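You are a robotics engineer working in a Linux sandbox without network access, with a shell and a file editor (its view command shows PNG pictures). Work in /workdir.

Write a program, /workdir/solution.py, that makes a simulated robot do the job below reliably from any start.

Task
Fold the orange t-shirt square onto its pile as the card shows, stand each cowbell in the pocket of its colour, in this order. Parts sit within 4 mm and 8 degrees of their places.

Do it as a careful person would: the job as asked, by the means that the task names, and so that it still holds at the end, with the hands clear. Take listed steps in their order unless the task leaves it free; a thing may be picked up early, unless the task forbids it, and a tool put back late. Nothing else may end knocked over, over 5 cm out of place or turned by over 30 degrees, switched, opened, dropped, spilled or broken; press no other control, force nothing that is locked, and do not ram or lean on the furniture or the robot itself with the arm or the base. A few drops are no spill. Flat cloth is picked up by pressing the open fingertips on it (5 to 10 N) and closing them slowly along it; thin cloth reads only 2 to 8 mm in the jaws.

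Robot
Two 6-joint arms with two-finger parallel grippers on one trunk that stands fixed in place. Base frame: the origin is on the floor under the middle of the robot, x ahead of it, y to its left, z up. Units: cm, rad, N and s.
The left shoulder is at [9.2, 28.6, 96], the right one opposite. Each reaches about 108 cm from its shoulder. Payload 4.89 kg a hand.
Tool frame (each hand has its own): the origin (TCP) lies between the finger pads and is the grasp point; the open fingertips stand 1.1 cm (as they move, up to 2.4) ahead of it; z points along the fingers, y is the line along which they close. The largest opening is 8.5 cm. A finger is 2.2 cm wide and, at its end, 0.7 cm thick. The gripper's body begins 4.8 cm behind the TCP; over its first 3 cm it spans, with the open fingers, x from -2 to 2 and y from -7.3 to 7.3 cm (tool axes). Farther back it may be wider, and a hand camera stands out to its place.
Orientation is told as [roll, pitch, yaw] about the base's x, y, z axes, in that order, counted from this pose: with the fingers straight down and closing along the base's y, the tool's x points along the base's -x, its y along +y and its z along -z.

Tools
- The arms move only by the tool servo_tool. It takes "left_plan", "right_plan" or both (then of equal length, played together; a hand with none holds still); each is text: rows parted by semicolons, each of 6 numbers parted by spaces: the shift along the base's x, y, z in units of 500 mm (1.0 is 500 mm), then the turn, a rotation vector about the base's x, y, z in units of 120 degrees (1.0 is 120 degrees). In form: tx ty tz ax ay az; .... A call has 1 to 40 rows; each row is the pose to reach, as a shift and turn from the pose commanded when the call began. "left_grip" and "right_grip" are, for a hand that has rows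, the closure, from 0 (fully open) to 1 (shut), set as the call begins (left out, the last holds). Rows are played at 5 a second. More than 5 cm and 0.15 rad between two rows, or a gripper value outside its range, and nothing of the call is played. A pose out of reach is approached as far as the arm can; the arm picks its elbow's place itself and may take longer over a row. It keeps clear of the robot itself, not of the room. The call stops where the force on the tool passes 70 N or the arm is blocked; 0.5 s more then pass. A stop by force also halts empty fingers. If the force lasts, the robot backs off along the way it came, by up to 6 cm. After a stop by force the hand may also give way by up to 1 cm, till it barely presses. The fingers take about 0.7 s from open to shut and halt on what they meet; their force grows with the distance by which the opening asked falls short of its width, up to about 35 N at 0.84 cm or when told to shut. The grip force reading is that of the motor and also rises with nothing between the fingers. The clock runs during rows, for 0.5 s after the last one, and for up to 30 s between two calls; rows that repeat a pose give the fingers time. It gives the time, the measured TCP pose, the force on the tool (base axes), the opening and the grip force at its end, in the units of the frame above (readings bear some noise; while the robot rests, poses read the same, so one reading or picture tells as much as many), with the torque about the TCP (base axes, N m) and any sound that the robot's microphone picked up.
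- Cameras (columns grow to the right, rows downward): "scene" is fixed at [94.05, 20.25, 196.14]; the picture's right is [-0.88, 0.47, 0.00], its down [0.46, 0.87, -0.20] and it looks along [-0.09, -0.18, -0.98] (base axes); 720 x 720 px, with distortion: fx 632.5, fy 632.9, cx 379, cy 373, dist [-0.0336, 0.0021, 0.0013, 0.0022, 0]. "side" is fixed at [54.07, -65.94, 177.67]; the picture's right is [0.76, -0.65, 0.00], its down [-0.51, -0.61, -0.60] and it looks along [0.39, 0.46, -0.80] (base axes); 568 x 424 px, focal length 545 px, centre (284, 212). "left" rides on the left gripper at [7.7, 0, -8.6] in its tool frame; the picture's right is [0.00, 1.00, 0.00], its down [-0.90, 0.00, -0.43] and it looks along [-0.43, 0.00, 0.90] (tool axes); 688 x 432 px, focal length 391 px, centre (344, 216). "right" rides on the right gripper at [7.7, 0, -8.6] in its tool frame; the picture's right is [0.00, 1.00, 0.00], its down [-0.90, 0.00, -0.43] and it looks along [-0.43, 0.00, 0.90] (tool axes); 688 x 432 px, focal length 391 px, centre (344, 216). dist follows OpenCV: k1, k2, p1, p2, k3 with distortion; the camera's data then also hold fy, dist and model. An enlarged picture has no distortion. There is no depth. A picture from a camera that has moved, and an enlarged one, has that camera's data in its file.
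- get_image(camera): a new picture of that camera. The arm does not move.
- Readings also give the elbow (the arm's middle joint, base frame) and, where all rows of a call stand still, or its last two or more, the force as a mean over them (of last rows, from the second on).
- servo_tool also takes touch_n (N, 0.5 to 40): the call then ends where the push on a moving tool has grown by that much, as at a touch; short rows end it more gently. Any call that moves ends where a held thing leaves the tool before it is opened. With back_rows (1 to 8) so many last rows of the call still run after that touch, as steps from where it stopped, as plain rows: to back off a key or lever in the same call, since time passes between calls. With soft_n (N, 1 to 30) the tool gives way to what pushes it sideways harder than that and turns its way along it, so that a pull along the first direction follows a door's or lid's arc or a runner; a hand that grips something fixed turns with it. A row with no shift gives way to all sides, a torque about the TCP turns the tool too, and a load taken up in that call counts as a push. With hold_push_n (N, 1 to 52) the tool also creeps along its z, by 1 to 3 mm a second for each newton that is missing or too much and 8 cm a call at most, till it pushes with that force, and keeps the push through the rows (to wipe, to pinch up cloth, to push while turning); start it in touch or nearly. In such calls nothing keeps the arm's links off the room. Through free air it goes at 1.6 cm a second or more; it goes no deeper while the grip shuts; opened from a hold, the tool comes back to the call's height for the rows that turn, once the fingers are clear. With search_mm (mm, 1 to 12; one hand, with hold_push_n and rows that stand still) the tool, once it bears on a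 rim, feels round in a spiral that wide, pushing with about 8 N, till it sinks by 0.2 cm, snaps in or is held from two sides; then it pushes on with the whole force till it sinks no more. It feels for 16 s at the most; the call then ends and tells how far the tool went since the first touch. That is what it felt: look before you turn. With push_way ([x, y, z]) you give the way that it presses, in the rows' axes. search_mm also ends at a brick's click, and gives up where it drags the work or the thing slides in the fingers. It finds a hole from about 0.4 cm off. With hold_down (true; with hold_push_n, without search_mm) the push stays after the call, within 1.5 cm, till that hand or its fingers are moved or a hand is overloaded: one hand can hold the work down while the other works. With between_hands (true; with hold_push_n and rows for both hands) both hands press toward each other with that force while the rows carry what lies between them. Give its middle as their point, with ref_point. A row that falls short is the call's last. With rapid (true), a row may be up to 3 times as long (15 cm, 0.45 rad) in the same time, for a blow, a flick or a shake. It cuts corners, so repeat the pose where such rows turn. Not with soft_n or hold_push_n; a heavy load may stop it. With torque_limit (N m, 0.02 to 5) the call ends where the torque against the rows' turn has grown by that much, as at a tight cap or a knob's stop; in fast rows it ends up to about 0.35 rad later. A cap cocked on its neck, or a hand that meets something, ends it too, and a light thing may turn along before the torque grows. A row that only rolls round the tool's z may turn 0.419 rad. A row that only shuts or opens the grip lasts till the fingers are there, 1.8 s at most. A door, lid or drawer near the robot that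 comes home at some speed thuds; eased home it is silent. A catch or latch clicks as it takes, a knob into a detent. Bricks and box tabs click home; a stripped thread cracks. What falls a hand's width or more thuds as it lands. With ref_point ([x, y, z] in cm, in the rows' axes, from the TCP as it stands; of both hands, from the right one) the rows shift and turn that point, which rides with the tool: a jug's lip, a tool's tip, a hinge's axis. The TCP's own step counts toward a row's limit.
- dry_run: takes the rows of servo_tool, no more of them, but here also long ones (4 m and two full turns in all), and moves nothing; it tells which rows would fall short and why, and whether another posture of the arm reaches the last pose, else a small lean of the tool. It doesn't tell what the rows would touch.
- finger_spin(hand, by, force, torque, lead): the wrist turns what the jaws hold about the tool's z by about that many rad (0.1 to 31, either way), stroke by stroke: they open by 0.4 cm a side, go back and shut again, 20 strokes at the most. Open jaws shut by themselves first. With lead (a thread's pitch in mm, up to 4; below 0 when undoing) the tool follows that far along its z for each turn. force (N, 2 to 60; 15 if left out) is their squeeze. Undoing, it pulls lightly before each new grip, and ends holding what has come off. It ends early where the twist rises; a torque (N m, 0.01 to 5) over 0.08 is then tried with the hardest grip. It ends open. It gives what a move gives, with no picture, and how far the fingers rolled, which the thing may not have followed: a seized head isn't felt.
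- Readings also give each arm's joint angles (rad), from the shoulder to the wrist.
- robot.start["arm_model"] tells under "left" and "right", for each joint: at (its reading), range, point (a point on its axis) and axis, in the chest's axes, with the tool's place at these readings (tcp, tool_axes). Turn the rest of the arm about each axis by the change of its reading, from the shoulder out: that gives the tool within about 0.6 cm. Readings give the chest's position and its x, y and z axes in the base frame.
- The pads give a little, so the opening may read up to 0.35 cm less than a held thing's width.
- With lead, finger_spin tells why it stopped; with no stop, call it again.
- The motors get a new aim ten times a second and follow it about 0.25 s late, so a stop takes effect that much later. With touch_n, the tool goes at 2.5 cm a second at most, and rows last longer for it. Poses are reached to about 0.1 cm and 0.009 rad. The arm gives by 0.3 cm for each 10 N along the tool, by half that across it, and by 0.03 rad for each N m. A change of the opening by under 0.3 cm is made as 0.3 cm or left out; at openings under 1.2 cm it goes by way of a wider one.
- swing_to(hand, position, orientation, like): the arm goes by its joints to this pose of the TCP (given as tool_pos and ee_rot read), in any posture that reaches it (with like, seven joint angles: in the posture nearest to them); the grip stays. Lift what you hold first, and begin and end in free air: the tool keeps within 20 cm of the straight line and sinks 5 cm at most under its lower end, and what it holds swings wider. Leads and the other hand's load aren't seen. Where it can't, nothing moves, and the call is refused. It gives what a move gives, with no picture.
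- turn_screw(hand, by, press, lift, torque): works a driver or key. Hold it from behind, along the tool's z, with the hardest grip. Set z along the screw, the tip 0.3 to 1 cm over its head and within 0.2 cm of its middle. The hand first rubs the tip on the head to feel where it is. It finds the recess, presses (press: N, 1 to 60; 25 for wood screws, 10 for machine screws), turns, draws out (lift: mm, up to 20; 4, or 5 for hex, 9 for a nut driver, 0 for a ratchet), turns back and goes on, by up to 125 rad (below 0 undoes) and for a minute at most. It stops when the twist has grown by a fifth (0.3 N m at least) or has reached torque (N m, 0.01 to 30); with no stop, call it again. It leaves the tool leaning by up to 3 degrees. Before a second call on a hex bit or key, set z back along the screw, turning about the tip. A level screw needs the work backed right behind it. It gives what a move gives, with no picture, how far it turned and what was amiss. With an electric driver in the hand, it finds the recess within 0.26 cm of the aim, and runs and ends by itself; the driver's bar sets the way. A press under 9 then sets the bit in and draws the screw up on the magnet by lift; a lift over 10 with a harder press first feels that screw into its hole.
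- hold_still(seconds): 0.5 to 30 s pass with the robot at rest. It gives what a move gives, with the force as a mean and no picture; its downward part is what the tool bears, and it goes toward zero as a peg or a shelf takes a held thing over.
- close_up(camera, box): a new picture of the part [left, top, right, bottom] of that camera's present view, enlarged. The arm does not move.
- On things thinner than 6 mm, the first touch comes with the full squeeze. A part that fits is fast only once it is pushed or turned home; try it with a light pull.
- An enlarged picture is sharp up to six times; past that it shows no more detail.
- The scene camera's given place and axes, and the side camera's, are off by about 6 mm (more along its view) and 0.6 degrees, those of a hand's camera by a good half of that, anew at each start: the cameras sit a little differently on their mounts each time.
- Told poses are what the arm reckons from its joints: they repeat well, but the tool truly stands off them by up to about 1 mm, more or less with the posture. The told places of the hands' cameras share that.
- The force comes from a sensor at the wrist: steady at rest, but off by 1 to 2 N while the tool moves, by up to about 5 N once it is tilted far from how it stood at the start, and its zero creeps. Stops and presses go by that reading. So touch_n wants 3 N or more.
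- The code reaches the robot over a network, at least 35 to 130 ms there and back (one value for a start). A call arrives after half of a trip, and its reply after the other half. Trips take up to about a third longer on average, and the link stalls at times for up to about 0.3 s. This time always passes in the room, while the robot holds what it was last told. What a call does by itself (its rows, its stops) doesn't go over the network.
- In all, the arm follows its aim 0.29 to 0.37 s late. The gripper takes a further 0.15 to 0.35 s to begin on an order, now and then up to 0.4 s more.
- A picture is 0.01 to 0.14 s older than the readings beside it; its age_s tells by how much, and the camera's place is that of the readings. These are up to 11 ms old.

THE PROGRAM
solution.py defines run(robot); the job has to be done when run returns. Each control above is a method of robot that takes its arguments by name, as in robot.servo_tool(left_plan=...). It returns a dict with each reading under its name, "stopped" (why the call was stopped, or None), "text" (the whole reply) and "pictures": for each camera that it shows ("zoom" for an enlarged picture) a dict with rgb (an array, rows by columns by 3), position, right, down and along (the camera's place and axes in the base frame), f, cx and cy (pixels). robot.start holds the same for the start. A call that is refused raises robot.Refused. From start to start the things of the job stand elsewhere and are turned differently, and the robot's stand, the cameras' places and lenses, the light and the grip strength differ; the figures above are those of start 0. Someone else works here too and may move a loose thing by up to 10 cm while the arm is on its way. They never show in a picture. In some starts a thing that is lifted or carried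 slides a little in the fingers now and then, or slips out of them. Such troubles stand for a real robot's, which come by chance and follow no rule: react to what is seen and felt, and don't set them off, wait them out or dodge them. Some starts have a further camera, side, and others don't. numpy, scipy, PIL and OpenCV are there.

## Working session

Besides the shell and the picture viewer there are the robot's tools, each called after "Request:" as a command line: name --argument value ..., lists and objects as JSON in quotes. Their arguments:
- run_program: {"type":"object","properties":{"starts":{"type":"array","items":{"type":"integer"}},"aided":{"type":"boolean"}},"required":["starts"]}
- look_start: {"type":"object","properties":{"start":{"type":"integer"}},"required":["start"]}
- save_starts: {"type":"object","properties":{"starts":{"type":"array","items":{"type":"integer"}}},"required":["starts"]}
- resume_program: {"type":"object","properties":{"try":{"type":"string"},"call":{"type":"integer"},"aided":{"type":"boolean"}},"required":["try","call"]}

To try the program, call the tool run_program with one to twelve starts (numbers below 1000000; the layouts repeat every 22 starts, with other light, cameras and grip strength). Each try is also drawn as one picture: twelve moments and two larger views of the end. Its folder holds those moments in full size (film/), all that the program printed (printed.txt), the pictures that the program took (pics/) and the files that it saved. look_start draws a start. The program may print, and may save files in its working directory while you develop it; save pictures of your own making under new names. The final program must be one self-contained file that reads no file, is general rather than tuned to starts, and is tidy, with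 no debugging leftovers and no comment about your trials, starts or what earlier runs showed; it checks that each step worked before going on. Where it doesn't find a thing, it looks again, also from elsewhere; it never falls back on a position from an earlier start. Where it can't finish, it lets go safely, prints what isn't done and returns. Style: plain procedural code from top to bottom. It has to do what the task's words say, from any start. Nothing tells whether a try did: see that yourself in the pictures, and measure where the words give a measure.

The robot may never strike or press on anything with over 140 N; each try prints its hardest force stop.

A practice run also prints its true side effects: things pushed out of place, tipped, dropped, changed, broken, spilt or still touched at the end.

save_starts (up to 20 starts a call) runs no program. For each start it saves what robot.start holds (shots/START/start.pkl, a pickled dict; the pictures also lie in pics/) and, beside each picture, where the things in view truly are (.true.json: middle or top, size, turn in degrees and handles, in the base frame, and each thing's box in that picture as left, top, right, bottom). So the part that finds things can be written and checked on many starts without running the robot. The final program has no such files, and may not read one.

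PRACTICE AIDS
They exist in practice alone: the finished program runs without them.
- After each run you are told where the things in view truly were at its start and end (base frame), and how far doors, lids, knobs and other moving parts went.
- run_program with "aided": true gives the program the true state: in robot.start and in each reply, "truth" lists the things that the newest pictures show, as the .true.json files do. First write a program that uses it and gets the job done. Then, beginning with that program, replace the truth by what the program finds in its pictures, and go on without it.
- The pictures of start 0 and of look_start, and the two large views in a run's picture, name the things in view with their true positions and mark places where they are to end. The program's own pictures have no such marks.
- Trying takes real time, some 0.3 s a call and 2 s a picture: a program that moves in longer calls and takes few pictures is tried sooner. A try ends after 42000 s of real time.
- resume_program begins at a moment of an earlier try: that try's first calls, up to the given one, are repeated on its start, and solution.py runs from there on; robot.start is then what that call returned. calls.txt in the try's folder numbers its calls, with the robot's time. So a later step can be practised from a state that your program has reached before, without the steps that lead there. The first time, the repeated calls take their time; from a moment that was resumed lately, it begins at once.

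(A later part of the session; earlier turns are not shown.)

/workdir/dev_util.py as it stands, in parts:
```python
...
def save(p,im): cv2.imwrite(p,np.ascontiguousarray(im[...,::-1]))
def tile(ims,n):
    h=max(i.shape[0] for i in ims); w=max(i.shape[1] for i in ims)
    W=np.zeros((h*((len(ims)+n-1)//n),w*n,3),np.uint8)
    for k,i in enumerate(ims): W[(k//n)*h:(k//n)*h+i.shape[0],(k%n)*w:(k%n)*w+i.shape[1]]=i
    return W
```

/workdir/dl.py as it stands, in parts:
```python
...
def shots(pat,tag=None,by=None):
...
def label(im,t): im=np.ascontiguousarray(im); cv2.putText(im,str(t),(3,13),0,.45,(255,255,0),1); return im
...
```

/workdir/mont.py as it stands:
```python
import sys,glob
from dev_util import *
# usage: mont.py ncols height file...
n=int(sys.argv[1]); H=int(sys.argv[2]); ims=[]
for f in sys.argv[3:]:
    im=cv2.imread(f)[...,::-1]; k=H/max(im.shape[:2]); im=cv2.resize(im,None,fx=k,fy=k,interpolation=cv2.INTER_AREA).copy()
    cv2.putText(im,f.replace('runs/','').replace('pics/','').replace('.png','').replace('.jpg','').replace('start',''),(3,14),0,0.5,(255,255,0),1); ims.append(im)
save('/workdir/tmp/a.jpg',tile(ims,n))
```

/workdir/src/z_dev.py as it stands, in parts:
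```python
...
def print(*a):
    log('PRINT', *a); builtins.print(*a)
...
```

View /workdir/tmp/b.jpg

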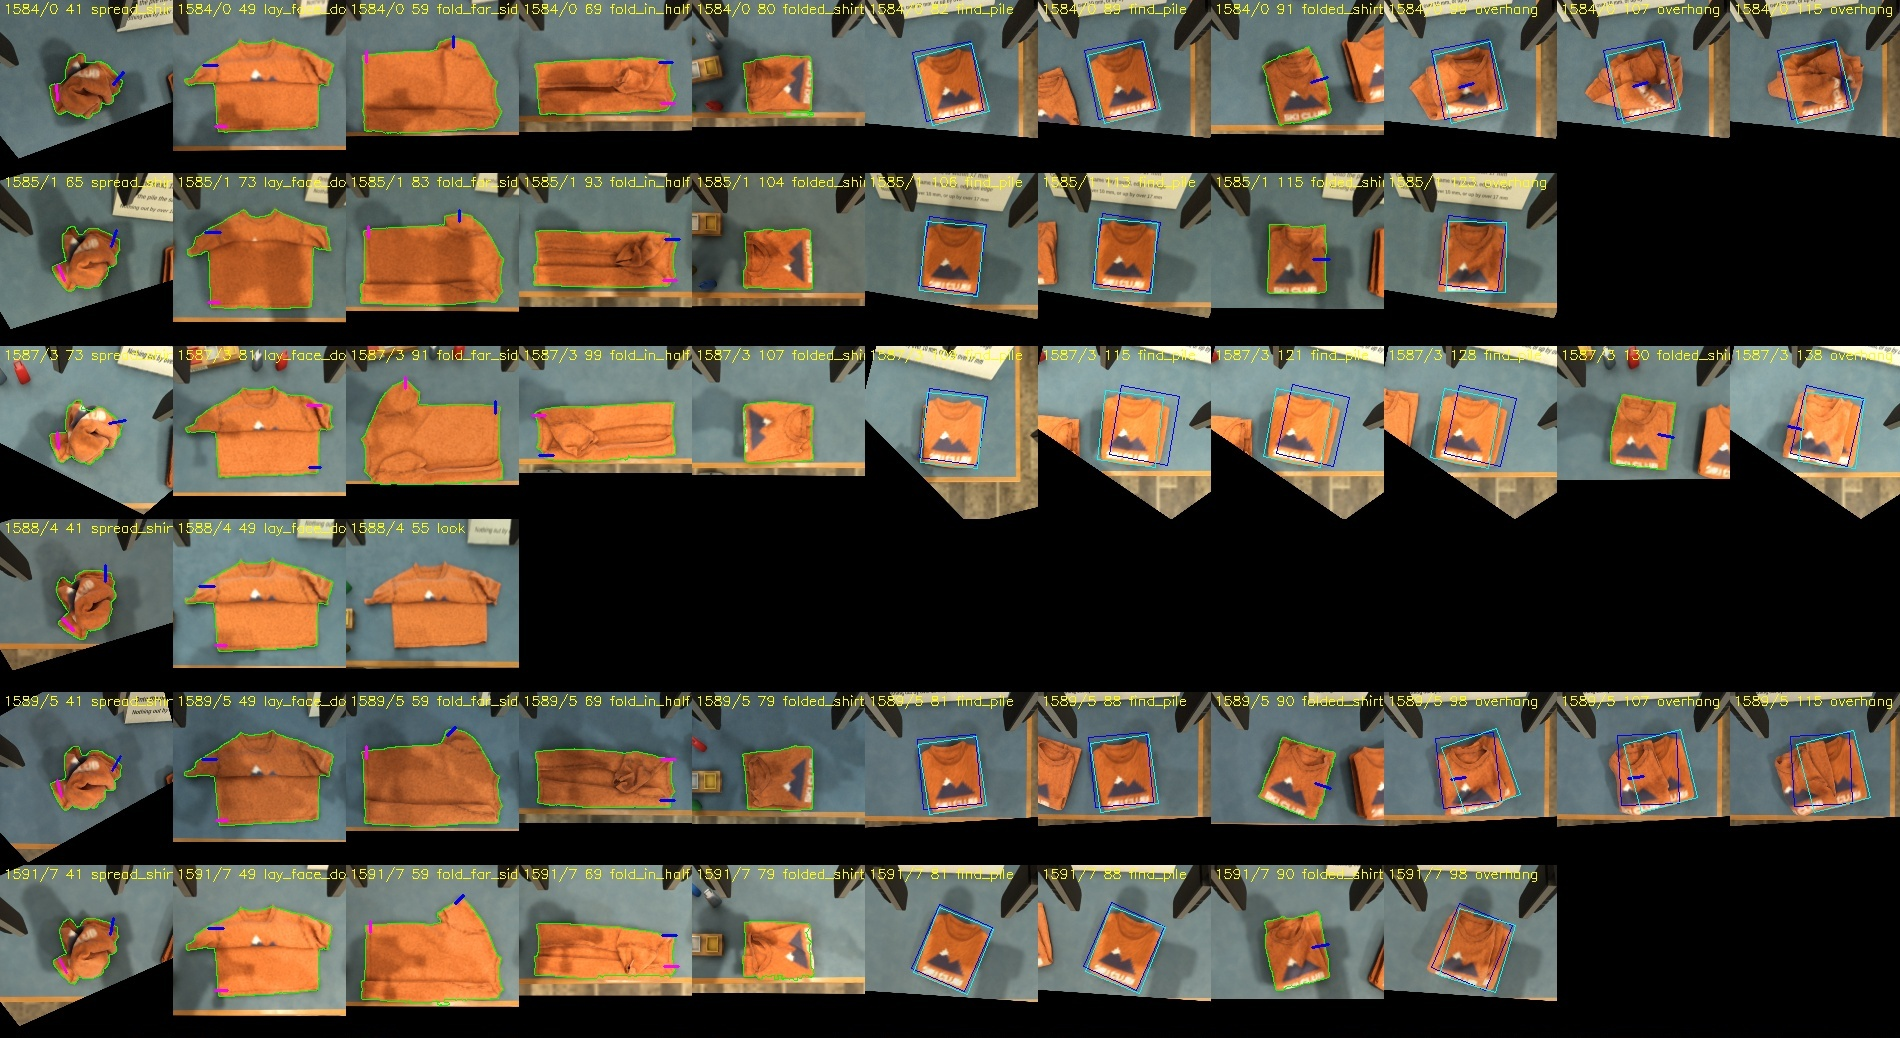

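View /workdir/tmp/c.jpg

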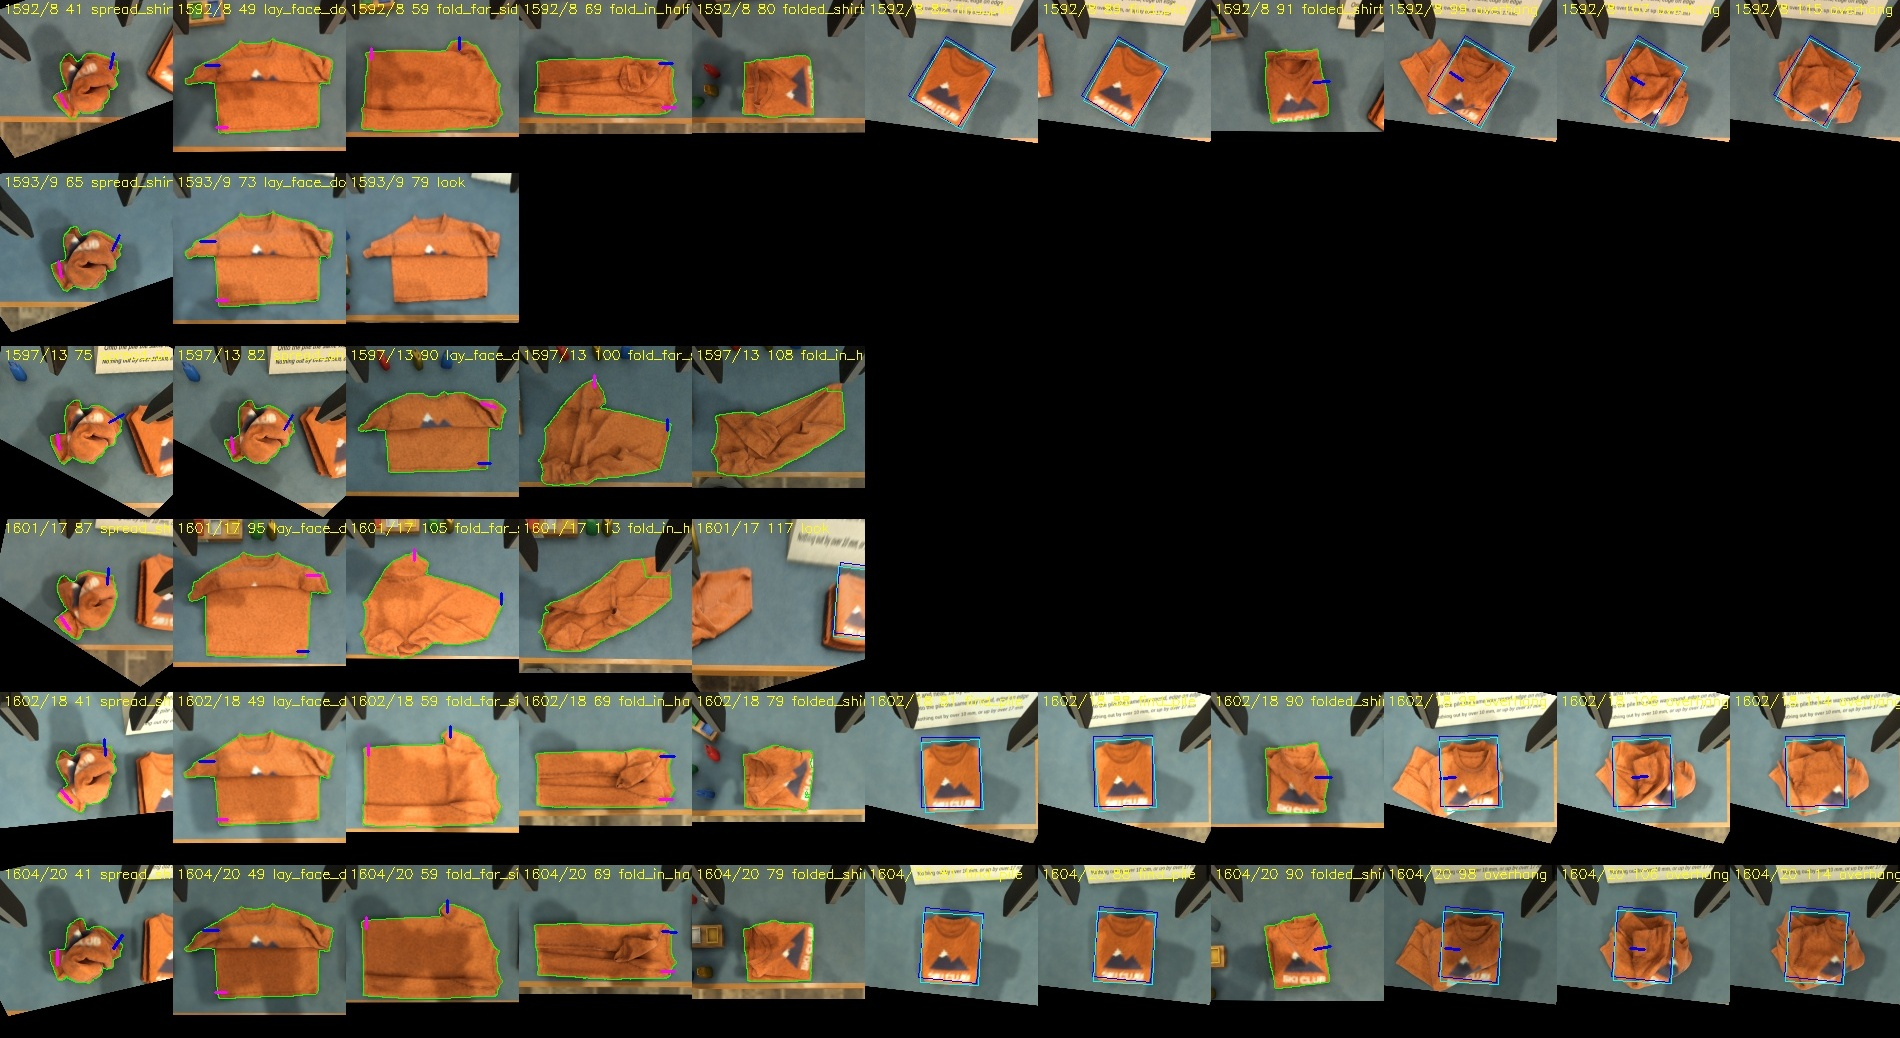

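```bash
cd /workdir && cat > tmp/peek.py <<'E'
from rows import *
rows={}
for s in shots(sys.argv[1],tag='peek'):
    im=s['shot']['rgb'][20:330,120:570]; rows.setdefault(s['dir'],[]).append(label(im,s['start']))
keep=[r for r in rows.values() if len(r)==3]
save('/workdir/tmp/a.jpg',tile([c for r in keep for c in r],3))
E
./py.sh tmp/peek.py '016*' 2>&1 | tail -3; cat py.sh; for k in 1584 1585 1592 1602 1604 1591; do echo == $k; grep -E '^[0-9]+ .*draw_onto' runs/016_start$k/log.txt | sed 's/<wrapped//g;s/<put_on_pile//;s/<fold_shirt//' | cut -c1-200 | sed 's/| l [^|]*//'; done
```

```text
#!/bin/bash
cd /workdir; PYTHONPATH=/workdir:$PYTHONPATH python3 "$@"
== 1584
092 travel<pinch<draw_onto_pile t=249.8 real=3158   | r [16.0, -80.4, 5.7] F[0.6, 0.0, 0.1] w5.04 g0
093 pinch<draw_onto_pile t=251.6 real=3195   | r [16.0, -80.2, 0.5] F[-2.2, 3.0, 16.3] w5.25 g5
094 pinch<draw_onto_pile t=253.8 real=3288   | r [16.1, -80.3, 0.7] F[0.0, 3.6, 15.1] w0.61 g10
095 draw_cloth<draw_onto_pile t=258.7 real=3500   | r [21.9, -104.6, 4.9] F[0.9, 1.4, 0.8] w0.44 g38
096 let_go<draw_onto_pile t=260.6 real=3552   | r [21.9, -104.6, 5.0] F[0.5, 1.3, 1.6] w3.00 g0
097 let_go<draw_onto_pile t=262.2 real=3567   | r [22.4, -106.6, 16.5] F[1.2, 0.2, -0.6] w3.04 g0
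== 1585
116 travel<pinch<draw_onto_pile t=287.1 real=3032   | r [18.1, -66.3, 5.8] F[0.0, -0.5, 0.0] w5.01 g0
117 pinch<draw_onto_pile t=288.7 real=3067   | r [18.2, -66.1, 0.6] F[-2.3, 3.2, 14.3] w5.16 g5
118 pinch<draw_onto_pile t=290.1 real=3109   | r [18.3, -66.1, 0.7] F[0.1, 2.8, 14.6] w0.72 g31
119 draw_cloth<draw_onto_pile t=296.8 real=3403   | r [15.5, -97.6, 5.0] F[-1.1, -0.6, 0.7] w0.68 g30
120 let_go<draw_onto_pile t=298.6 real=3474   | r [15.5, -97.6, 5.2] F[-1.3, -0.6, -1.7] w2.96 g0
121 let_go<draw_onto_pile t=300.1 real=3501   | r [15.3, -99.6, 16.7] F[-1.9, -0.4, -2.1] w2.96 g0
== 1592
092 travel<pinch<draw_onto_pile t=237.0 real=2969   | r [25.9, -62.5, 5.9] F[0.2, -0.4, 0.2] w5.04 g0
093 pinch<draw_onto_pile t=238.7 real=3004   | r [26.0, -62.3, 0.6] F[-2.7, 2.3, 13.6] w5.20 g4
094 pinch<draw_onto_pile t=240.8 real=3075   | r [26.1, -62.3, 0.8] F[-0.8, 2.6, 12.7] w0.45 g31
095 draw_cloth<draw_onto_pile t=247.4 real=3305   | r [15.0, -95.1, 5.1] F[1.0, 0.4, 2.2] w0.40 g31
096 let_go<draw_onto_pile t=249.1 real=3360   | r [15.0, -95.2, 5.2] F[0.9, 0.2, 1.4] w3.01 g0
097 let_go<draw_onto_pile t=250.6 real=3386   | r [13.9, -96.9, 16.7] F[1.0, -0.3, 1.3] w3.01 g0
== 1602
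091 travel<pinch<draw_onto_pile t=231.5 real=3062   | r [16.1, -61.0, 5.9] F[0.3, -0.3, 0.2] w5.04 g0
092 pinch<draw_onto_pile t=233.2 real=3094   | r [16.2, -60.9, 0.5] F[-1.7, 2.7, 13.8] w5.32 g5
093 pinch<draw_onto_pile t=235.3 real=3157   | r [16.3, -60.8, 0.7] F[0.9, 3.1, 12.9] w0.76 g8
094 draw_cloth<draw_onto_pile t=241.8 real=3364   | r [18.0, -100.0, 5.1] F[0.6, -0.6, 1.3] w0.64 g5
095 let_go<draw_onto_pile t=243.6 real=3422   | r [18.0, -100.0, 5.2] F[0.5, -0.6, 0.2] w3.00 g0
096 let_go<draw_onto_pile t=245.1 real=3484   | r [18.2, -101.7, 16.9] F[0.5, -1.1, -0.1] w3.04 g0
== 1604
091 travel<pinch<draw_onto_pile t=240.3 real=3022   | r [19.0, -56.1, 5.9] F[0.2, -0.1, 0.6] w5.04 g0
092 pinch<draw_onto_pile t=242.1 real=3054   | r [19.1, -55.9, 0.6] F[-2.7, 2.6, 13.4] w5.28 g4
093 pinch<draw_onto_pile t=244.4 real=3125   | r [19.1, -55.9, 0.7] F[0.0, 3.2, 13.0] w0.83 g5
094 draw_cloth<draw_onto_pile t=251.3 real=3362   | r [18.9, -96.1, 5.1] F[-0.8, 3.0, 5.0] w0.51 g22
095 let_go<draw_onto_pile t=253.3 real=3421   | r [18.9, -96.1, 5.3] F[-0.9, 2.5, 2.4] w3.01 g0
096 let_go<draw_onto_pile t=254.9 real=3484   | r [18.8, -98.5, 16.5] F[-0.5, 2.2, 1.1] w3.04 g0
== 1591
091 travel<pinch<draw_onto_pile t=233.4 real=2972   | r [23.9, -64.3, 5.9] F[-0.9, -0.5, -0.3] w5.04 g0
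092 pinch<draw_onto_pile t=235.2 real=3001   | r [23.9, -64.1, 0.6] F[-2.9, 2.0, 13.2] w5.16 g4
093 pinch<draw_onto_pile t=237.3 real=3074   | r [24.0, -64.1, 0.7] F[-0.3, 2.7, 13.5] w0.56 g33
094 draw_cloth<draw_onto_pile t=244.2 real=3335   | r [15.8, -97.2, 5.1] F[-1.7, 2.0, 5.0] w0.52 g31
095 let_go<draw_onto_pile t=246.7 real=3453   | r [15.8, -97.2, 5.1] F[-1.6, -0.3, 0.8] w3.04 g0
096 let_go<draw_onto_pile t=248.2 real=3481   | r [15.1, -99.1, 16.6] F[-1.3, 0.4, -0.5] w3.04 g0
```

View /workdir/tmp/a.jpg

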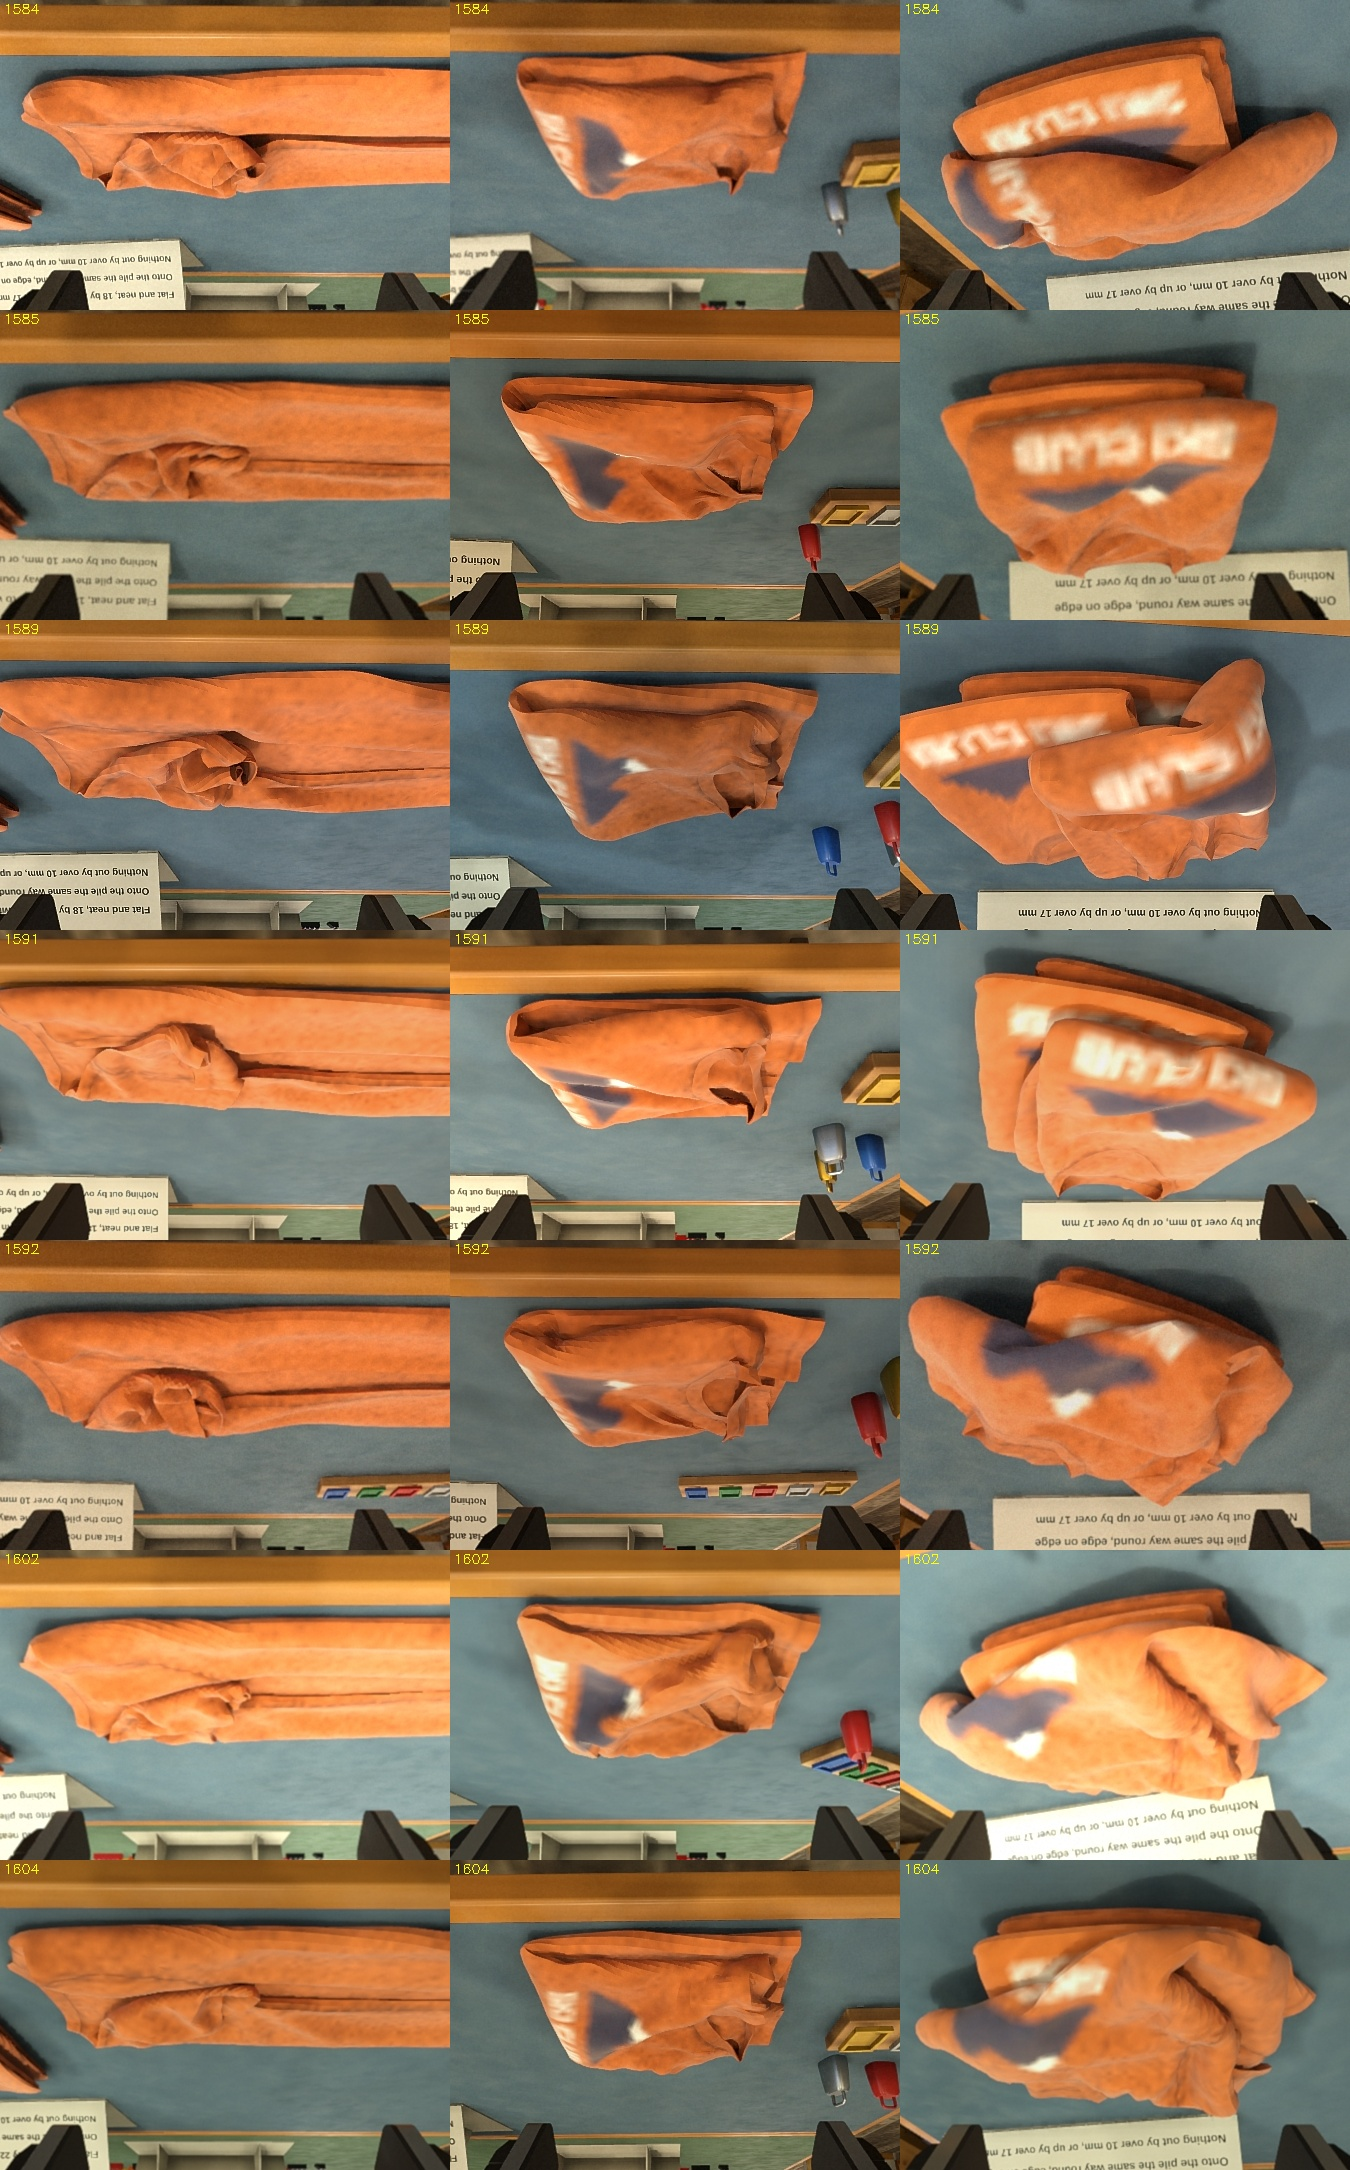

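```bash
cd /workdir && ls exp runs | head -120 | tr '\n' ' '; echo; grep -n -i -A28 'def side\|def drag' exp/e7.py | head -120
```

```text
exp: common.py e1.py e2.py e3.py e4.py e5.py e6.py e7.py kin.py lib0.py sig.py vis.py  runs: 003_start0 004_start27 004_start29 004_start5 004_start6 004_start7 005_start116 005_start138 005_start28 005_start50 005_start6 005_start72 005_start94 006_start115 006_start137 006_start159 006_start27 006_start49 006_start5 006_start71 006_start93 007_start269 007_start291 007_start313 007_start335 007_start357 007_start379 007_start401 007_start423 007_start445 007_start467 007_start489 007_start511 008_start533 008_start555 008_start577 008_start599 008_start621 008_start643 008_start665 008_start687 008_start709 008_start731 008_start753 008_start775 009_start5 010_start27 011_start1017 011_start1039 011_start797 011_start819 011_start841 011_start863 011_start885 011_start907 011_start929 011_start951 011_start973 011_start995 012_start1100 012_start1103 012_start1104 012_start1108 012_start1110 012_start1111 012_start1113 012_start1114 012_start1116 012_start1118 012_start1119 012_start1121 013_start1122 013_start1123 013_start1125 013_start1126 013_start1130 013_start1131 013_start1132 013_start1133 013_start1135 013_start1138 013_start1141 013_start1143 014_start1205 015_start1320 015_start1343 015_start1366 015_start1390 015_start1413 015_start1436 015_start1460 015_start1484 015_start1508 015_start1533 015_start1559 015_start1575 016_start1584 016_start1585 016_start1587 016_start1588 016_start1589 016_start1591 016_start1592 016_start1593 016_start1597 
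```

```bash
cd /workdir && for k in 1584 1585 1589 1591 1592 1602 1604 1587; do echo == $k; grep -E '^(PILE|OVERHANG|SLIDEPILE)' runs/016_start$k/log.txt | sed -E 's/\{.*//' | sed -E 's/^([A-Z]+).*pile0/\1 pile0/' | uniq; done; cat runs/016_start1585/log.txt | grep -E 'pinch<(fold|lay|spread)' | sed 's/<wrapped//g' | cut -c1-200
```

```text
== 1584
PILE pile0 [22.0, -97.4, 1.0] 11 pile1 [21.0, -98.6, 3.1] 14
SLIDEPILE pile0 [22.0, -97.4, 1.0] 11 pile1 [21.0, -98.6, 3.1] 14
PILE pile0 [22.0, -97.4, 1.0] 11 pile1 [21.0, -98.6, 3.1] 14
OVERHANG pile0 [22.1, -97.6, 1.0] 11 pile1 [21.1, -98.9, 3.1] 14 
== 1585
PILE pile0 [17.6, -91.2, 1.0] -8 pile1 [16.6, -91.0, 3.1] -5
SLIDEPILE pile0 [17.6, -91.2, 1.0] -8 pile1 [16.6, -91.0, 3.1] -5
PILE pile0 [17.6, -91.2, 1.0] -8 pile1 [16.6, -91.0, 3.1] -5
OVERHANG pile0 [17.6, -91.6, 1.0] -7 pile1 [16.6, -92.7, 3.1] -1 
== 1589
PILE pile0 [15.6, -95.3, 1.0] 6 pile1 [14.5, -96.3, 3.1] 8
SLIDEPILE pile0 [15.6, -95.3, 1.0] 6 pile1 [14.5, -96.3, 3.1] 8
PILE pile0 [15.6, -95.3, 1.0] 6 pile1 [14.5, -96.3, 3.1] 8
OVERHANG pile0 [15.7, -95.6, 1.0] 6 pile1 [15.4, -99.5, 3.1] 20 
OVERHANG pile0 [15.7, -97.9, 1.0] 2 pile1 [15.3, -101.7, 3.1] 14 
== 1591
PILE pile0 [19.6, -91.0, 1.0] -24 pile1 [18.6, -91.4, 3.1] -22
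SLIDEPILE pile0 [19.6, -91.0, 1.0] -24 pile1 [18.6, -91.4, 3.1] -22
PILE pile0 [19.6, -91.0, 1.0] -24 pile1 [18.6, -91.4, 3.1] -22
OVERHANG pile0 [19.4, -91.9, 1.0] -23 pile1 [18.2, -93.6, 3.1] -17 
== 1592
PILE pile0 [19.6, -89.1, 1.0] -32 pile1 [18.7, -89.5, 3.1] -30
SLIDEPILE pile0 [19.6, -89.1, 1.0] -32 pile1 [18.7, -89.5, 3.1] -30
PILE pile0 [19.6, -89.1, 1.0] -32 pile1 [18.7, -89.5, 3.1] -30
OVERHANG pile0 [19.6, -89.2, 1.0] -32 pile1 [18.7, -89.5, 3.1] -30 
OVERHANG pile0 [19.6, -89.1, 1.0] -32 pile1 [18.7, -89.5, 3.1] -30 
== 1602
PILE pile0 [19.4, -92.5, 1.0] 0 pile1 [18.3, -93.2, 3.1] 4
SLIDEPILE pile0 [19.4, -92.5, 1.0] 0 pile1 [18.3, -93.2, 3.1] 4
PILE pile0 [19.4, -92.5, 1.0] 0 pile1 [18.3, -93.2, 3.1] 4
OVERHANG pile0 [19.4, -92.5, 1.0] 0 pile1 [18.3, -93.2, 3.1] 4 
== 1604
PILE pile0 [21.1, -89.7, 1.0] -6 pile1 [20.1, -89.7, 3.1] -3
SLIDEPILE pile0 [21.1, -89.7, 1.0] -6 pile1 [20.1, -89.7, 3.1] -3
PILE pile0 [21.1, -89.7, 1.0] -6 pile1 [20.1, -89.7, 3.1] -3
OVERHANG pile0 [21.1, -89.8, 1.0] -6 pile1 [20.1, -89.8, 3.1] -3 
== 1587
PILE pile0 [16.9, -97.8, 1.0] -8 pile1 [15.9, -97.5, 3.1] -6
PILE pile0 [16.2, -77.8, 1.0] -10 pile1 [15.2, -73.4, 3.1] -7
PILE pile0 [16.3, -76.5, 1.0] -13 pile1 [15.5, -72.0, 3.1] -11
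SLIDEPILE pile0 [16.3, -76.5, 1.0] -13 pile1 [15.5, -72.0, 3.1] -11
PILE pile0 [16.3, -76.5, 1.0] -13 pile1 [15.5, -72.0, 3.1] -11
OVERHANG pile0 [16.2, -76.5, 1.0] -13 pile1 [14.9, -78.0, 3.1] -7 
OVERHANG pile0 [16.2, -76.5, 1.0] -13 pile1 [14.8, -78.5, 3.1] -7 
OVERHANG pile0 [16.3, -76.6, 1.0] -13 pile1 [14.8, -79.1, 3.1] -7 
PILE pile0 [16.6, -94.7, 1.0] -11 pile1 [15.2, -97.1, 3.1] -6
SLIDEPILE pile0 [16.6, -94.7, 1.0] -11 pile1 [15.2, -97.1, 3.1] -6
066 travel<pinch<spread_shirt t=145.4 real=398   | l [19.8, -50.5, 6.2] F[-1.0, -0.1, -0.1] w5.04 g0 | r [30.5, -67.0, 6.4] F[-0.5, 0.0, -1.1] w5.04 g0
067 pinch<spread_shirt<fold_shirt t=147.1 real=434   | l [19.8, -50.5, 0.5] F[-0.8, -0.1, 4.2] w5.04 g1 | r [30.5, -67.0, 0.6] F[0.0, -0.2, 4.6] w5.04 g1
068 pinch<spread_shirt<fold_shirt t=153.3 real=709   | l [19.7, -50.6, 0.5] F[-0.7, -1.9, 5.0] w0.52 g7 | r [30.5, -66.9, 0.5] F[-0.7, 1.6, 5.5] w0.23 g31
074 travel<pinch<lay_face_down t=173.1 real=1001   | l [6.4, -38.2, 6.4] F[-0.9, 1.4, -0.1] w3.52 g0 | r [28.3, -37.9, 6.1] F[0.6, 0.1, -0.6] w4.52 g0
075 pinch<lay_face_down<fold_shirt t=174.7 real=1095   | l [6.4, -38.3, 0.7] F[-1.0, 1.5, 5.9] w3.56 g0 | r [28.3, -37.9, 0.7] F[-0.2, -1.1, 9.7] w4.60 g2
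076 pinch<lay_face_down<fold_shirt t=176.2 real=1234   | l [6.4, -38.3, 0.7] F[-1.5, 0.7, 8.0] w0.33 g31 | r [28.3, -37.9, 0.7] F[0.7, -2.4, 11.7] w0.56 g12
084 travel<pinch<fold_far_side t=204.4 real=1992   | l [25.1, -33.3, 6.0] F[-0.2, -0.1, 0.5] w3.48 g0 | r [30.1, -61.7, 6.0] F[0.0, 0.1, -0.2] w3.48 g0
085 pinch<fold_far_side<fold_shirt t=206.1 real=2018   | l [25.1, -33.3, 0.2] F[-0.5, 0.5, 5.3] w3.48 g1 | r [30.1, -61.7, 0.3] F[-0.3, 0.0, 6.3] w3.52 g1
086 pinch<fold_far_side<fold_shirt t=208.1 real=2088   | l [25.1, -33.4, 0.2] F[-1.4, -0.1, 7.6] w0.23 g30 | r [30.0, -61.7, 0.3] F[-0.6, -0.2, 6.8] w0.23 g31
094 travel<pinch<fold_in_half t=229.0 real=2316   | l [5.0, -73.5, 6.5] F[-1.2, 1.7, -0.4] w4.24 g0 | r [17.7, -74.1, 6.2] F[0.0, 0.1, -0.5] w4.24 g0
095 pinch<fold_in_half<fold_shirt t=230.6 real=2344   | l [5.0, -73.6, 0.9] F[-2.1, 2.2, 6.4] w4.28 g0 | r [17.7, -74.1, 0.3] F[-1.0, 0.5, 2.9] w4.28 g0
096 pinch<fold_in_half<fold_shirt t=232.7 real=2406   | l [5.0, -73.5, 0.8] F[0.9, 1.9, 6.0] w0.23 g31 | r [17.7, -74.0, 0.3] F[0.2, 1.0, 7.1] w0.20 g31
```

```bash
cd /workdir && wc -l exp/e7.py && tail -75 exp/e7.py | cut -c1-260
```

```text
183 exp/e7.py
    if path('fold3',step=3,hold=1,left=[arc(pl,Rl,f,42) for f in Fs],right=[arc(pr,Rr,f,27) for f in Fs])['stopped']: return
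    pic('left'); pic('right')
    release(3.0)
    path('off',left=offhand('left')+[(np.array([70,30,100.]),ori(0))],right=offhand('right')+[(np.array([52,5,95.]),ori(0,30))])
    path('off',right=[(np.array([55,-30,100.]),ori(0))])
    P=look('fold3',(66,10),75,20,up)
    c,a0,l1,w1=rect(P) if not MOCK else (np.array([65.5,10]),0,18.5,21.5)
    print('packet',c,a0,l1,w1); wd=l1
    mode=['hold5','hold10','pos','cage','spin6','lift5.5','lift7','arc','hold3','cage','spin3','lift6'][k]
    turn=ang-90-a0; c2=np.array([max(pc[0],68),c[1]-6]); u=dv(ang); v=dv(ang+90); Fs=np.linspace(0,1,7)[1:]
    if mode[:3] in('hol','pos'):
        def two2(f,z):
            a=a0+140+turn*f; m=c+(c2-c)*f
            return at(m+8.2*dv(a),z,ori(-45+turn*f,12,a+180)),at(m-8.2*dv(a),z,ori(135+turn*f,12,a))
        move(left=(np.array([58,25,97.]),ori(-45)),right=(np.array([68,-15,97.]),ori(135)),left_grip=1,right_grip=1)
        go([two2(0,84),two2(0,76.3 if mode!='pos' else 74.9)],'on',step=3,hold=1)
        if mode=='pos': go([two2(f,74.9) for f in Fs],'rot',step=1.5,hold=1)
        else:
            n=float(mode[4:]); play({h:[S[h]]*6 for h in SIDE},'press',hold_push_n=n); sync(); z=(tip('left')[2]+tip('right')[2])/2; print('press z',tip('left'),tip('right'))
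            go([two2(f,z) for f in Fs],'rot',step=1.5,hold=1,hold_push_n=n); sync()
    if mode=='cage':
        def two2(f,z,out=0):
            a=a0+turn*f; m=c+(c2-c)*f; r=wd/2+1.3+out
            return at(m-r*dv(a),z+.3,ori(a,15,a),8.5),at(m+r*dv(a),z,ori(a+172,5,a),8.5)
        move(left=(np.array([54,25,97.]),ori(0)),right=(np.array([72,-15,97.]),ori(150)))
        go([two2(0,84,1),two2(0,74.3,1),two2(0,74.3,-.3)],'on',step=3,hold=1); pic('left'); pic('right')
        go([two2(f,74.3,-.3) for f in Fs]+[two2(1,74.3,1)],'rot',step=1.5,hold=1)
    if mode[:4]=='spin':
        one=lambda f,z:at(c+(c2-c)*f,z,ori(a0+90+turn*f),8.5); n=float(mode[4:])
        move(left=(np.array([56,42,100.]),ori(0)),right=(np.array([62,-5,97.]),ori(90)))
        path('on',step=3,hold=1,right=[one(0,84),one(0,76.3)]); play({'right':[S['right']]*6},'press',hold_push_n=n); sync(); z=S['right'][0][2]-1.1; print('press z',z)
        path('rot',step=1.5,hold=1,right=[one(f,z) for f in Fs],hold_push_n=n); sync()
    Rt=lambda t,y=ang:ori(y,t,y+90)
    if mode[:3] in('lif','arc'):
        w=5.5 if mode=='arc' else float(mode[4:]); t=10 if mode=='lift6' else 0
        n1=dv(a0); p=c+n1*(wd/2+.8-w/2); y=a0+90
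        move(left=(np.array([56,42,100.]),ori(0)),right=(np.array([66,-5,97.]),ori(90)))
        pinch2(dict(right=w),dict(right=74.6+t*.03),right=(p,Rt(t,y)))
        q=pc-v*(9.2-1.8)
        if mode=='arc':
            path('drag',step=2.5,hold=1,right=[at(p,76.5,Rt(0,y)),at(p-n1*1.5,82,Rt(15,y)),at(p-n1*2-v*4,86,Rt(25,y-25)),at(p-n1*3-v*12,86,Rt(35,y+turn*.7)),at(pc+v*24,86,Rt(40)),at(pc+v*9,86,Rt(45))]); snap('mid',pc+v*9,22,78)
        else:
            hang=wd-2.5; T=lambda f:(p-n1*9)*(1-f)+(pc+v*9)*f
            path('lift',step=2.5,hold=1,right=[at(p,76.5,Rt(t,y)),at(p-n1*2,83,Rt(5,y)),at(p-n1*6,74+hang,Rt(0,y)),at(T(0),80+hang,Rt(0,y))]); zoom('side',[*T(0),88],18)
            path('carry',step=3,hold=2,right=[at(T(.5),81+hang,Rt(0,y+turn*.7)),at(T(1),80.5+hang,Rt(0))]); zoom('side',[*T(1),88],18)
            path('lay',step=2,right=[at(pc+v*8,78.5+hang*.9,Rt(10)),at(pc+v*3,78.5+hang*.6,Rt(30))])
        path('drag',step=2,hold=1,right=[at(q+v*5,83.5,Rt(45)),at(q+v*1,80.5,Rt(45)),at(q,79.6,Rt(45))])
    else:
        path('off',left=[(S['left'][0]+UP*9,S['left'][1])],right=[(S['right'][0]+UP*9,S['right'][1])],step=3)
        path('off',left=[(S['left'][0]+[0,8,8],ori(-60))],right=[(np.array([64,-35,100.]),ori(45))])
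        P=look('turned',c2,75,20,up)
        c1,a1,l1,w1=rect(P) if not MOCK else (c2,ang,22,18); print('turned',c1,a1,l1,w1,'want',c2,ang)
        u1=dv(a1); v1=dv(a1+90); w={0:5.5,1:4.5,2:5.5,3:6.5,4:5.5,8:5,9:5.5,10:4.5}[k]; t={0:0,1:0,2:10,3:10,4:20,8:10,9:0,10:15}[k]; Hh=[9,6][k%2]
        p=c1-v1*(w1/2+.8-w/2); move(left=(np.array([52,30,100.]),ori(0)))
        pinch2(dict(right=w),dict(right=74.5+t*.04),right=(p,Rt(t,a1)))
        q=pc-v*(9.2-1.8)
        path('drag',step=2.5,hold=1,right=[at(p+v1*.3,76.5,Rt(t,a1)),at(p+v1*.8,74+Hh*.8,Rt(20,a1)),at(p-v*3,74+Hh,Rt(35)),at(pc+v*14,75.5+Hh,Rt(45)),at(pc+v*9,76.5+Hh,Rt(45))]); snap('mid',pc+v*9,22,78)
        path('drag',step=2,hold=1,right=[at(q+v*5,78+Hh*.5,Rt(45)),at(q+v*1,80.5,Rt(45)),at(q,79.6,Rt(45))])
    pic('right'); snap('held',pc,18,79)
    play({'right':[(S['right'][0]+UP*.1*(i+1),S['right'][1]) for i in range(3)]},'open',right_grip=G(3.0))
    path('off',step=2.5,right=[(S['right'][0]-np.array([*v,0])*4+UP*1,S['right'][1]),(S['right'][0]-np.array([*v,0])*6+UP*10,S['right'][1])])
    print('top',rect(pileview('top',79))); move(right=S['right'][0]+[0,-16,-4]); pic('right'); zoom('side',[*pc,79],16)
    # nudge tests
    R=ori(ang+90)
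    if k%3==0:
        path('nudge',step=1,right=[at(pc,86,R,8.5),at(pc,80,R,8.5),at(pc-v*2,80,R,8.5),at(pc-v*2,86,R,8.5)],right_grip=0)
    elif k%3==1:
        path('nudge',step=1.5,right=[at(pc+v*13,88,R,8.5),at(pc+v*13,78.6,R,8.5),at(pc+v*8.3,78.6,R,8.5),at(pc+v*13,78.6,R,8.5),at(pc+v*13,88,R,8.5)],right_grip=0)
    else:
        R=ori(ang)
        for s_ in(-8,-3,2,7):
            q=pc+u*s_; path('pat',step=3,right=[at(q,85,R,8.5),at(q,79.0,R,8.5),at(q,79.0,R,8.5),at(q,85,R,8.5)])
    print('patted',rect(pileview('patted',79))); zoom('side',[*pc,79],16)
def load_pic(n):
    p='/workdir/runs/006_start5/pics/'+n; c=json.load(open(p.replace('.png','.json'))); c['rgb']=cv2.imread(p)[...,::-1].copy(); return c
```

```bash
cd /workdir && ls runs/011_start797 runs/011_start797/film | tr '\n' ' '; for d in runs/011_start*; do echo == $d; grep -i -E 'VAR|drag' $d/log.txt | cut -c1-190 | head -8; done | head -90
```

```text
runs/011_start797: calls.txt film film.png log.txt pics printed.txt s01_pile.jpg s02_lay1.jpg s03_fold1.jpg s04_fold2.jpg s05_fold3.jpg s06_turned.jpg s07_mid.jpg s08_held.jpg s09_top.jpg s10_patted.jpg solution.py  runs/011_start797/film: 00_0s.png 01_12s.png 02_27s.png 03_40s.png 04_53s.png 05_67s.png 06_91s.png 07_104s.png 08_119s.png 09_134s.png 10_152s.png 11_172s.png == runs/011_start1017
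variant 10
drag t=145.5 real=2643 stop=None [] l [52.05, 29.96, 100.04] F[-0.2, 0.6, 0.8] w8.53 g0.1 r [65.98, -29.85, 87.08] F[-0.8, -0.7, -0.8] w0.35 g32.9
drag t=148.4 real=2753 stop=None [] l [52.05, 29.96, 100.04] F[-0.4, 0.7, 0.6] w8.53 g0.1 r [68.55, -46.01, 81.15] F[-1.3, -0.4, -0.4] w0.35 g32.4
== runs/011_start1039
variant 11
drag t=132.1 real=2782 stop=None [] l [55.93, 41.98, 100.06] F[0.3, 0.0, 0.1] w8.53 g0.1 r [68.55, -46.6, 81.35] F[0.9, 3.6, 0.0] w0.24 g37.5
== runs/011_start797
variant 0
drag t=148.9 real=2877 stop=None [] l [52.03, 29.99, 99.93] F[-0.1, -0.2, 0.2] w8.48 g0.0 r [66.54, -30.53, 86.72] F[0.4, -4.2, -0.8] w0.48 g26.9
drag t=152.1 real=3011 stop=None [] l [52.02, 30.0, 99.93] F[0.0, 0.0, 0.1] w8.48 g0.1 r [69.11, -46.67, 80.87] F[0.3, -2.8, 0.7] w0.48 g27.0
== runs/011_start819
variant 1
drag t=148.9 real=2986 stop=None [] l [51.95, 29.97, 99.57] F[0.2, -0.2, -0.4] w8.51 g0.0 r [66.38, -30.35, 83.5] F[-1.0, 1.7, 0.8] w0.48 g21.8
drag t=152.1 real=3110 stop=None [] l [51.95, 29.97, 99.57] F[0.1, -0.4, 0.2] w8.51 g0.1 r [68.84, -46.53, 80.64] F[-0.9, 4.3, 4.3] w0.53 g23.4
== runs/011_start841
variant 2
drag t=156.0 real=2898 stop=None [] l [51.92, 30.0, 100.03] F[-0.2, 0.1, 0.3] w8.52 g0.1 r [66.67, -30.73, 87.27] F[2.5, 1.9, -0.5] w0.0 g27.4
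drag t=159.1 real=2910 stop=None [] l [51.92, 29.99, 100.03] F[-0.2, 0.3, 0.2] w8.52 g0.0 r [69.29, -46.95, 81.44] F[2.3, 1.9, -0.3] w0.0 g26.9
== runs/011_start863
variant 3
drag t=151.2 real=2954 stop=None [] l [52.08, 30.08, 100.09] F[1.3, -0.4, 1.1] w8.53 g0.1 r [66.45, -30.55, 84.16] F[0.4, 0.1, -0.6] w0.84 g23.7
drag t=154.3 real=3107 stop=None [] l [52.07, 30.08, 100.09] F[1.2, -0.3, 1.0] w8.53 g0.0 r [69.01, -46.75, 81.28] F[1.0, 0.8, 0.2] w0.84 g23.7
== runs/011_start885
variant 4
drag t=143.1 real=2711 stop=None [] l [52.01, 30.02, 100.02] F[0.4, 0.2, -0.5] w8.52 g0.1 r [66.83, -30.09, 86.93] F[0.3, 1.6, -2.5] w0.55 g20.4
drag t=146.1 real=2848 stop=None [] l [52.01, 30.02, 100.02] F[0.3, 0.5, -0.2] w8.52 g0.0 r [69.13, -46.33, 81.02] F[0.2, 2.6, -0.3] w0.6 g20.7
== runs/011_start907
variant 5
drag t=140.4 real=3028 stop=None [] l [55.98, 41.97, 100.06] F[-0.2, -0.2, 0.3] w8.47 g0.1 r [68.73, -46.23, 81.33] F[0.6, 0.3, 0.2] w0.48 g21.3
== runs/011_start929
variant 6
== runs/011_start951
variant 7
drag t=131.7 real=2748 stop=None [] l [56.13, 42.01, 100.03] F[0.7, -1.3, -0.1] w8.51 g0.1 r [66.06, -30.68, 87.73] F[1.5, 0.8, -0.2] w0.23 g36.1
drag t=134.7 real=2884 stop=None [] l [56.13, 42.01, 100.03] F[1.6, -0.6, -0.4] w8.51 g0.1 r [68.65, -46.89, 81.31] F[1.6, 1.7, 0.7] w0.23 g36.2
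== runs/011_start973
variant 8
drag t=154.6 real=3030 stop=None [] l [52.06, 29.98, 100.04] F[-0.7, -0.4, -0.1] w8.51 g0.0 r [65.99, -30.34, 86.99] F[0.5, -1.2, 1.9] w0.48 g25.5
drag t=157.7 real=3135 stop=None [] l [52.06, 29.98, 100.04] F[-0.8, -0.3, -0.2] w8.51 g0.1 r [68.73, -46.49, 81.03] F[0.3, -0.1, 2.3] w0.48 g25.7
== runs/011_start995
variant 9
drag t=145.9 real=2733 stop=None [] l [51.93, 30.01, 100.08] F[0.2, 0.4, 0.1] w8.49 g0.0 r [66.46, -30.64, 84.27] F[-0.6, -2.9, -0.8] w0.48 g39.8
drag t=148.9 real=2902 stop=None [] l [51.93, 30.01, 100.08] F[0.1, 0.6, -0.1] w8.49 g0.2 r [69.14, -46.89, 81.35] F[-0.3, -2.2, 0.1] w0.48 g39.4
```

```bash
cd /workdir && python3 mont.py 6 300 runs/011_start*/s*_top.jpg && cp tmp/a.jpg tmp/b.jpg; python3 rows.py '01[56]*' 8 overhang 18 6 -n; python3 -c "
import cv2; print(cv2.imread('tmp/a.jpg').shape)"; ls runs/011_start*/s*_top.jpg | tr '\n' ' '
```

```text
(1156, 1734, 3)
runs/011_start1017/s09_top.jpg runs/011_start1039/s07_top.jpg runs/011_start797/s09_top.jpg runs/011_start819/s09_top.jpg runs/011_start841/s09_top.jpg runs/011_start863/s09_top.jpg runs/011_start885/s09_top.jpg runs/011_start907/s07_top.jpg runs/011_start951/s08_top.jpg runs/011_start973/s09_top.jpg runs/011_start995/s09_top.jpg 
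```

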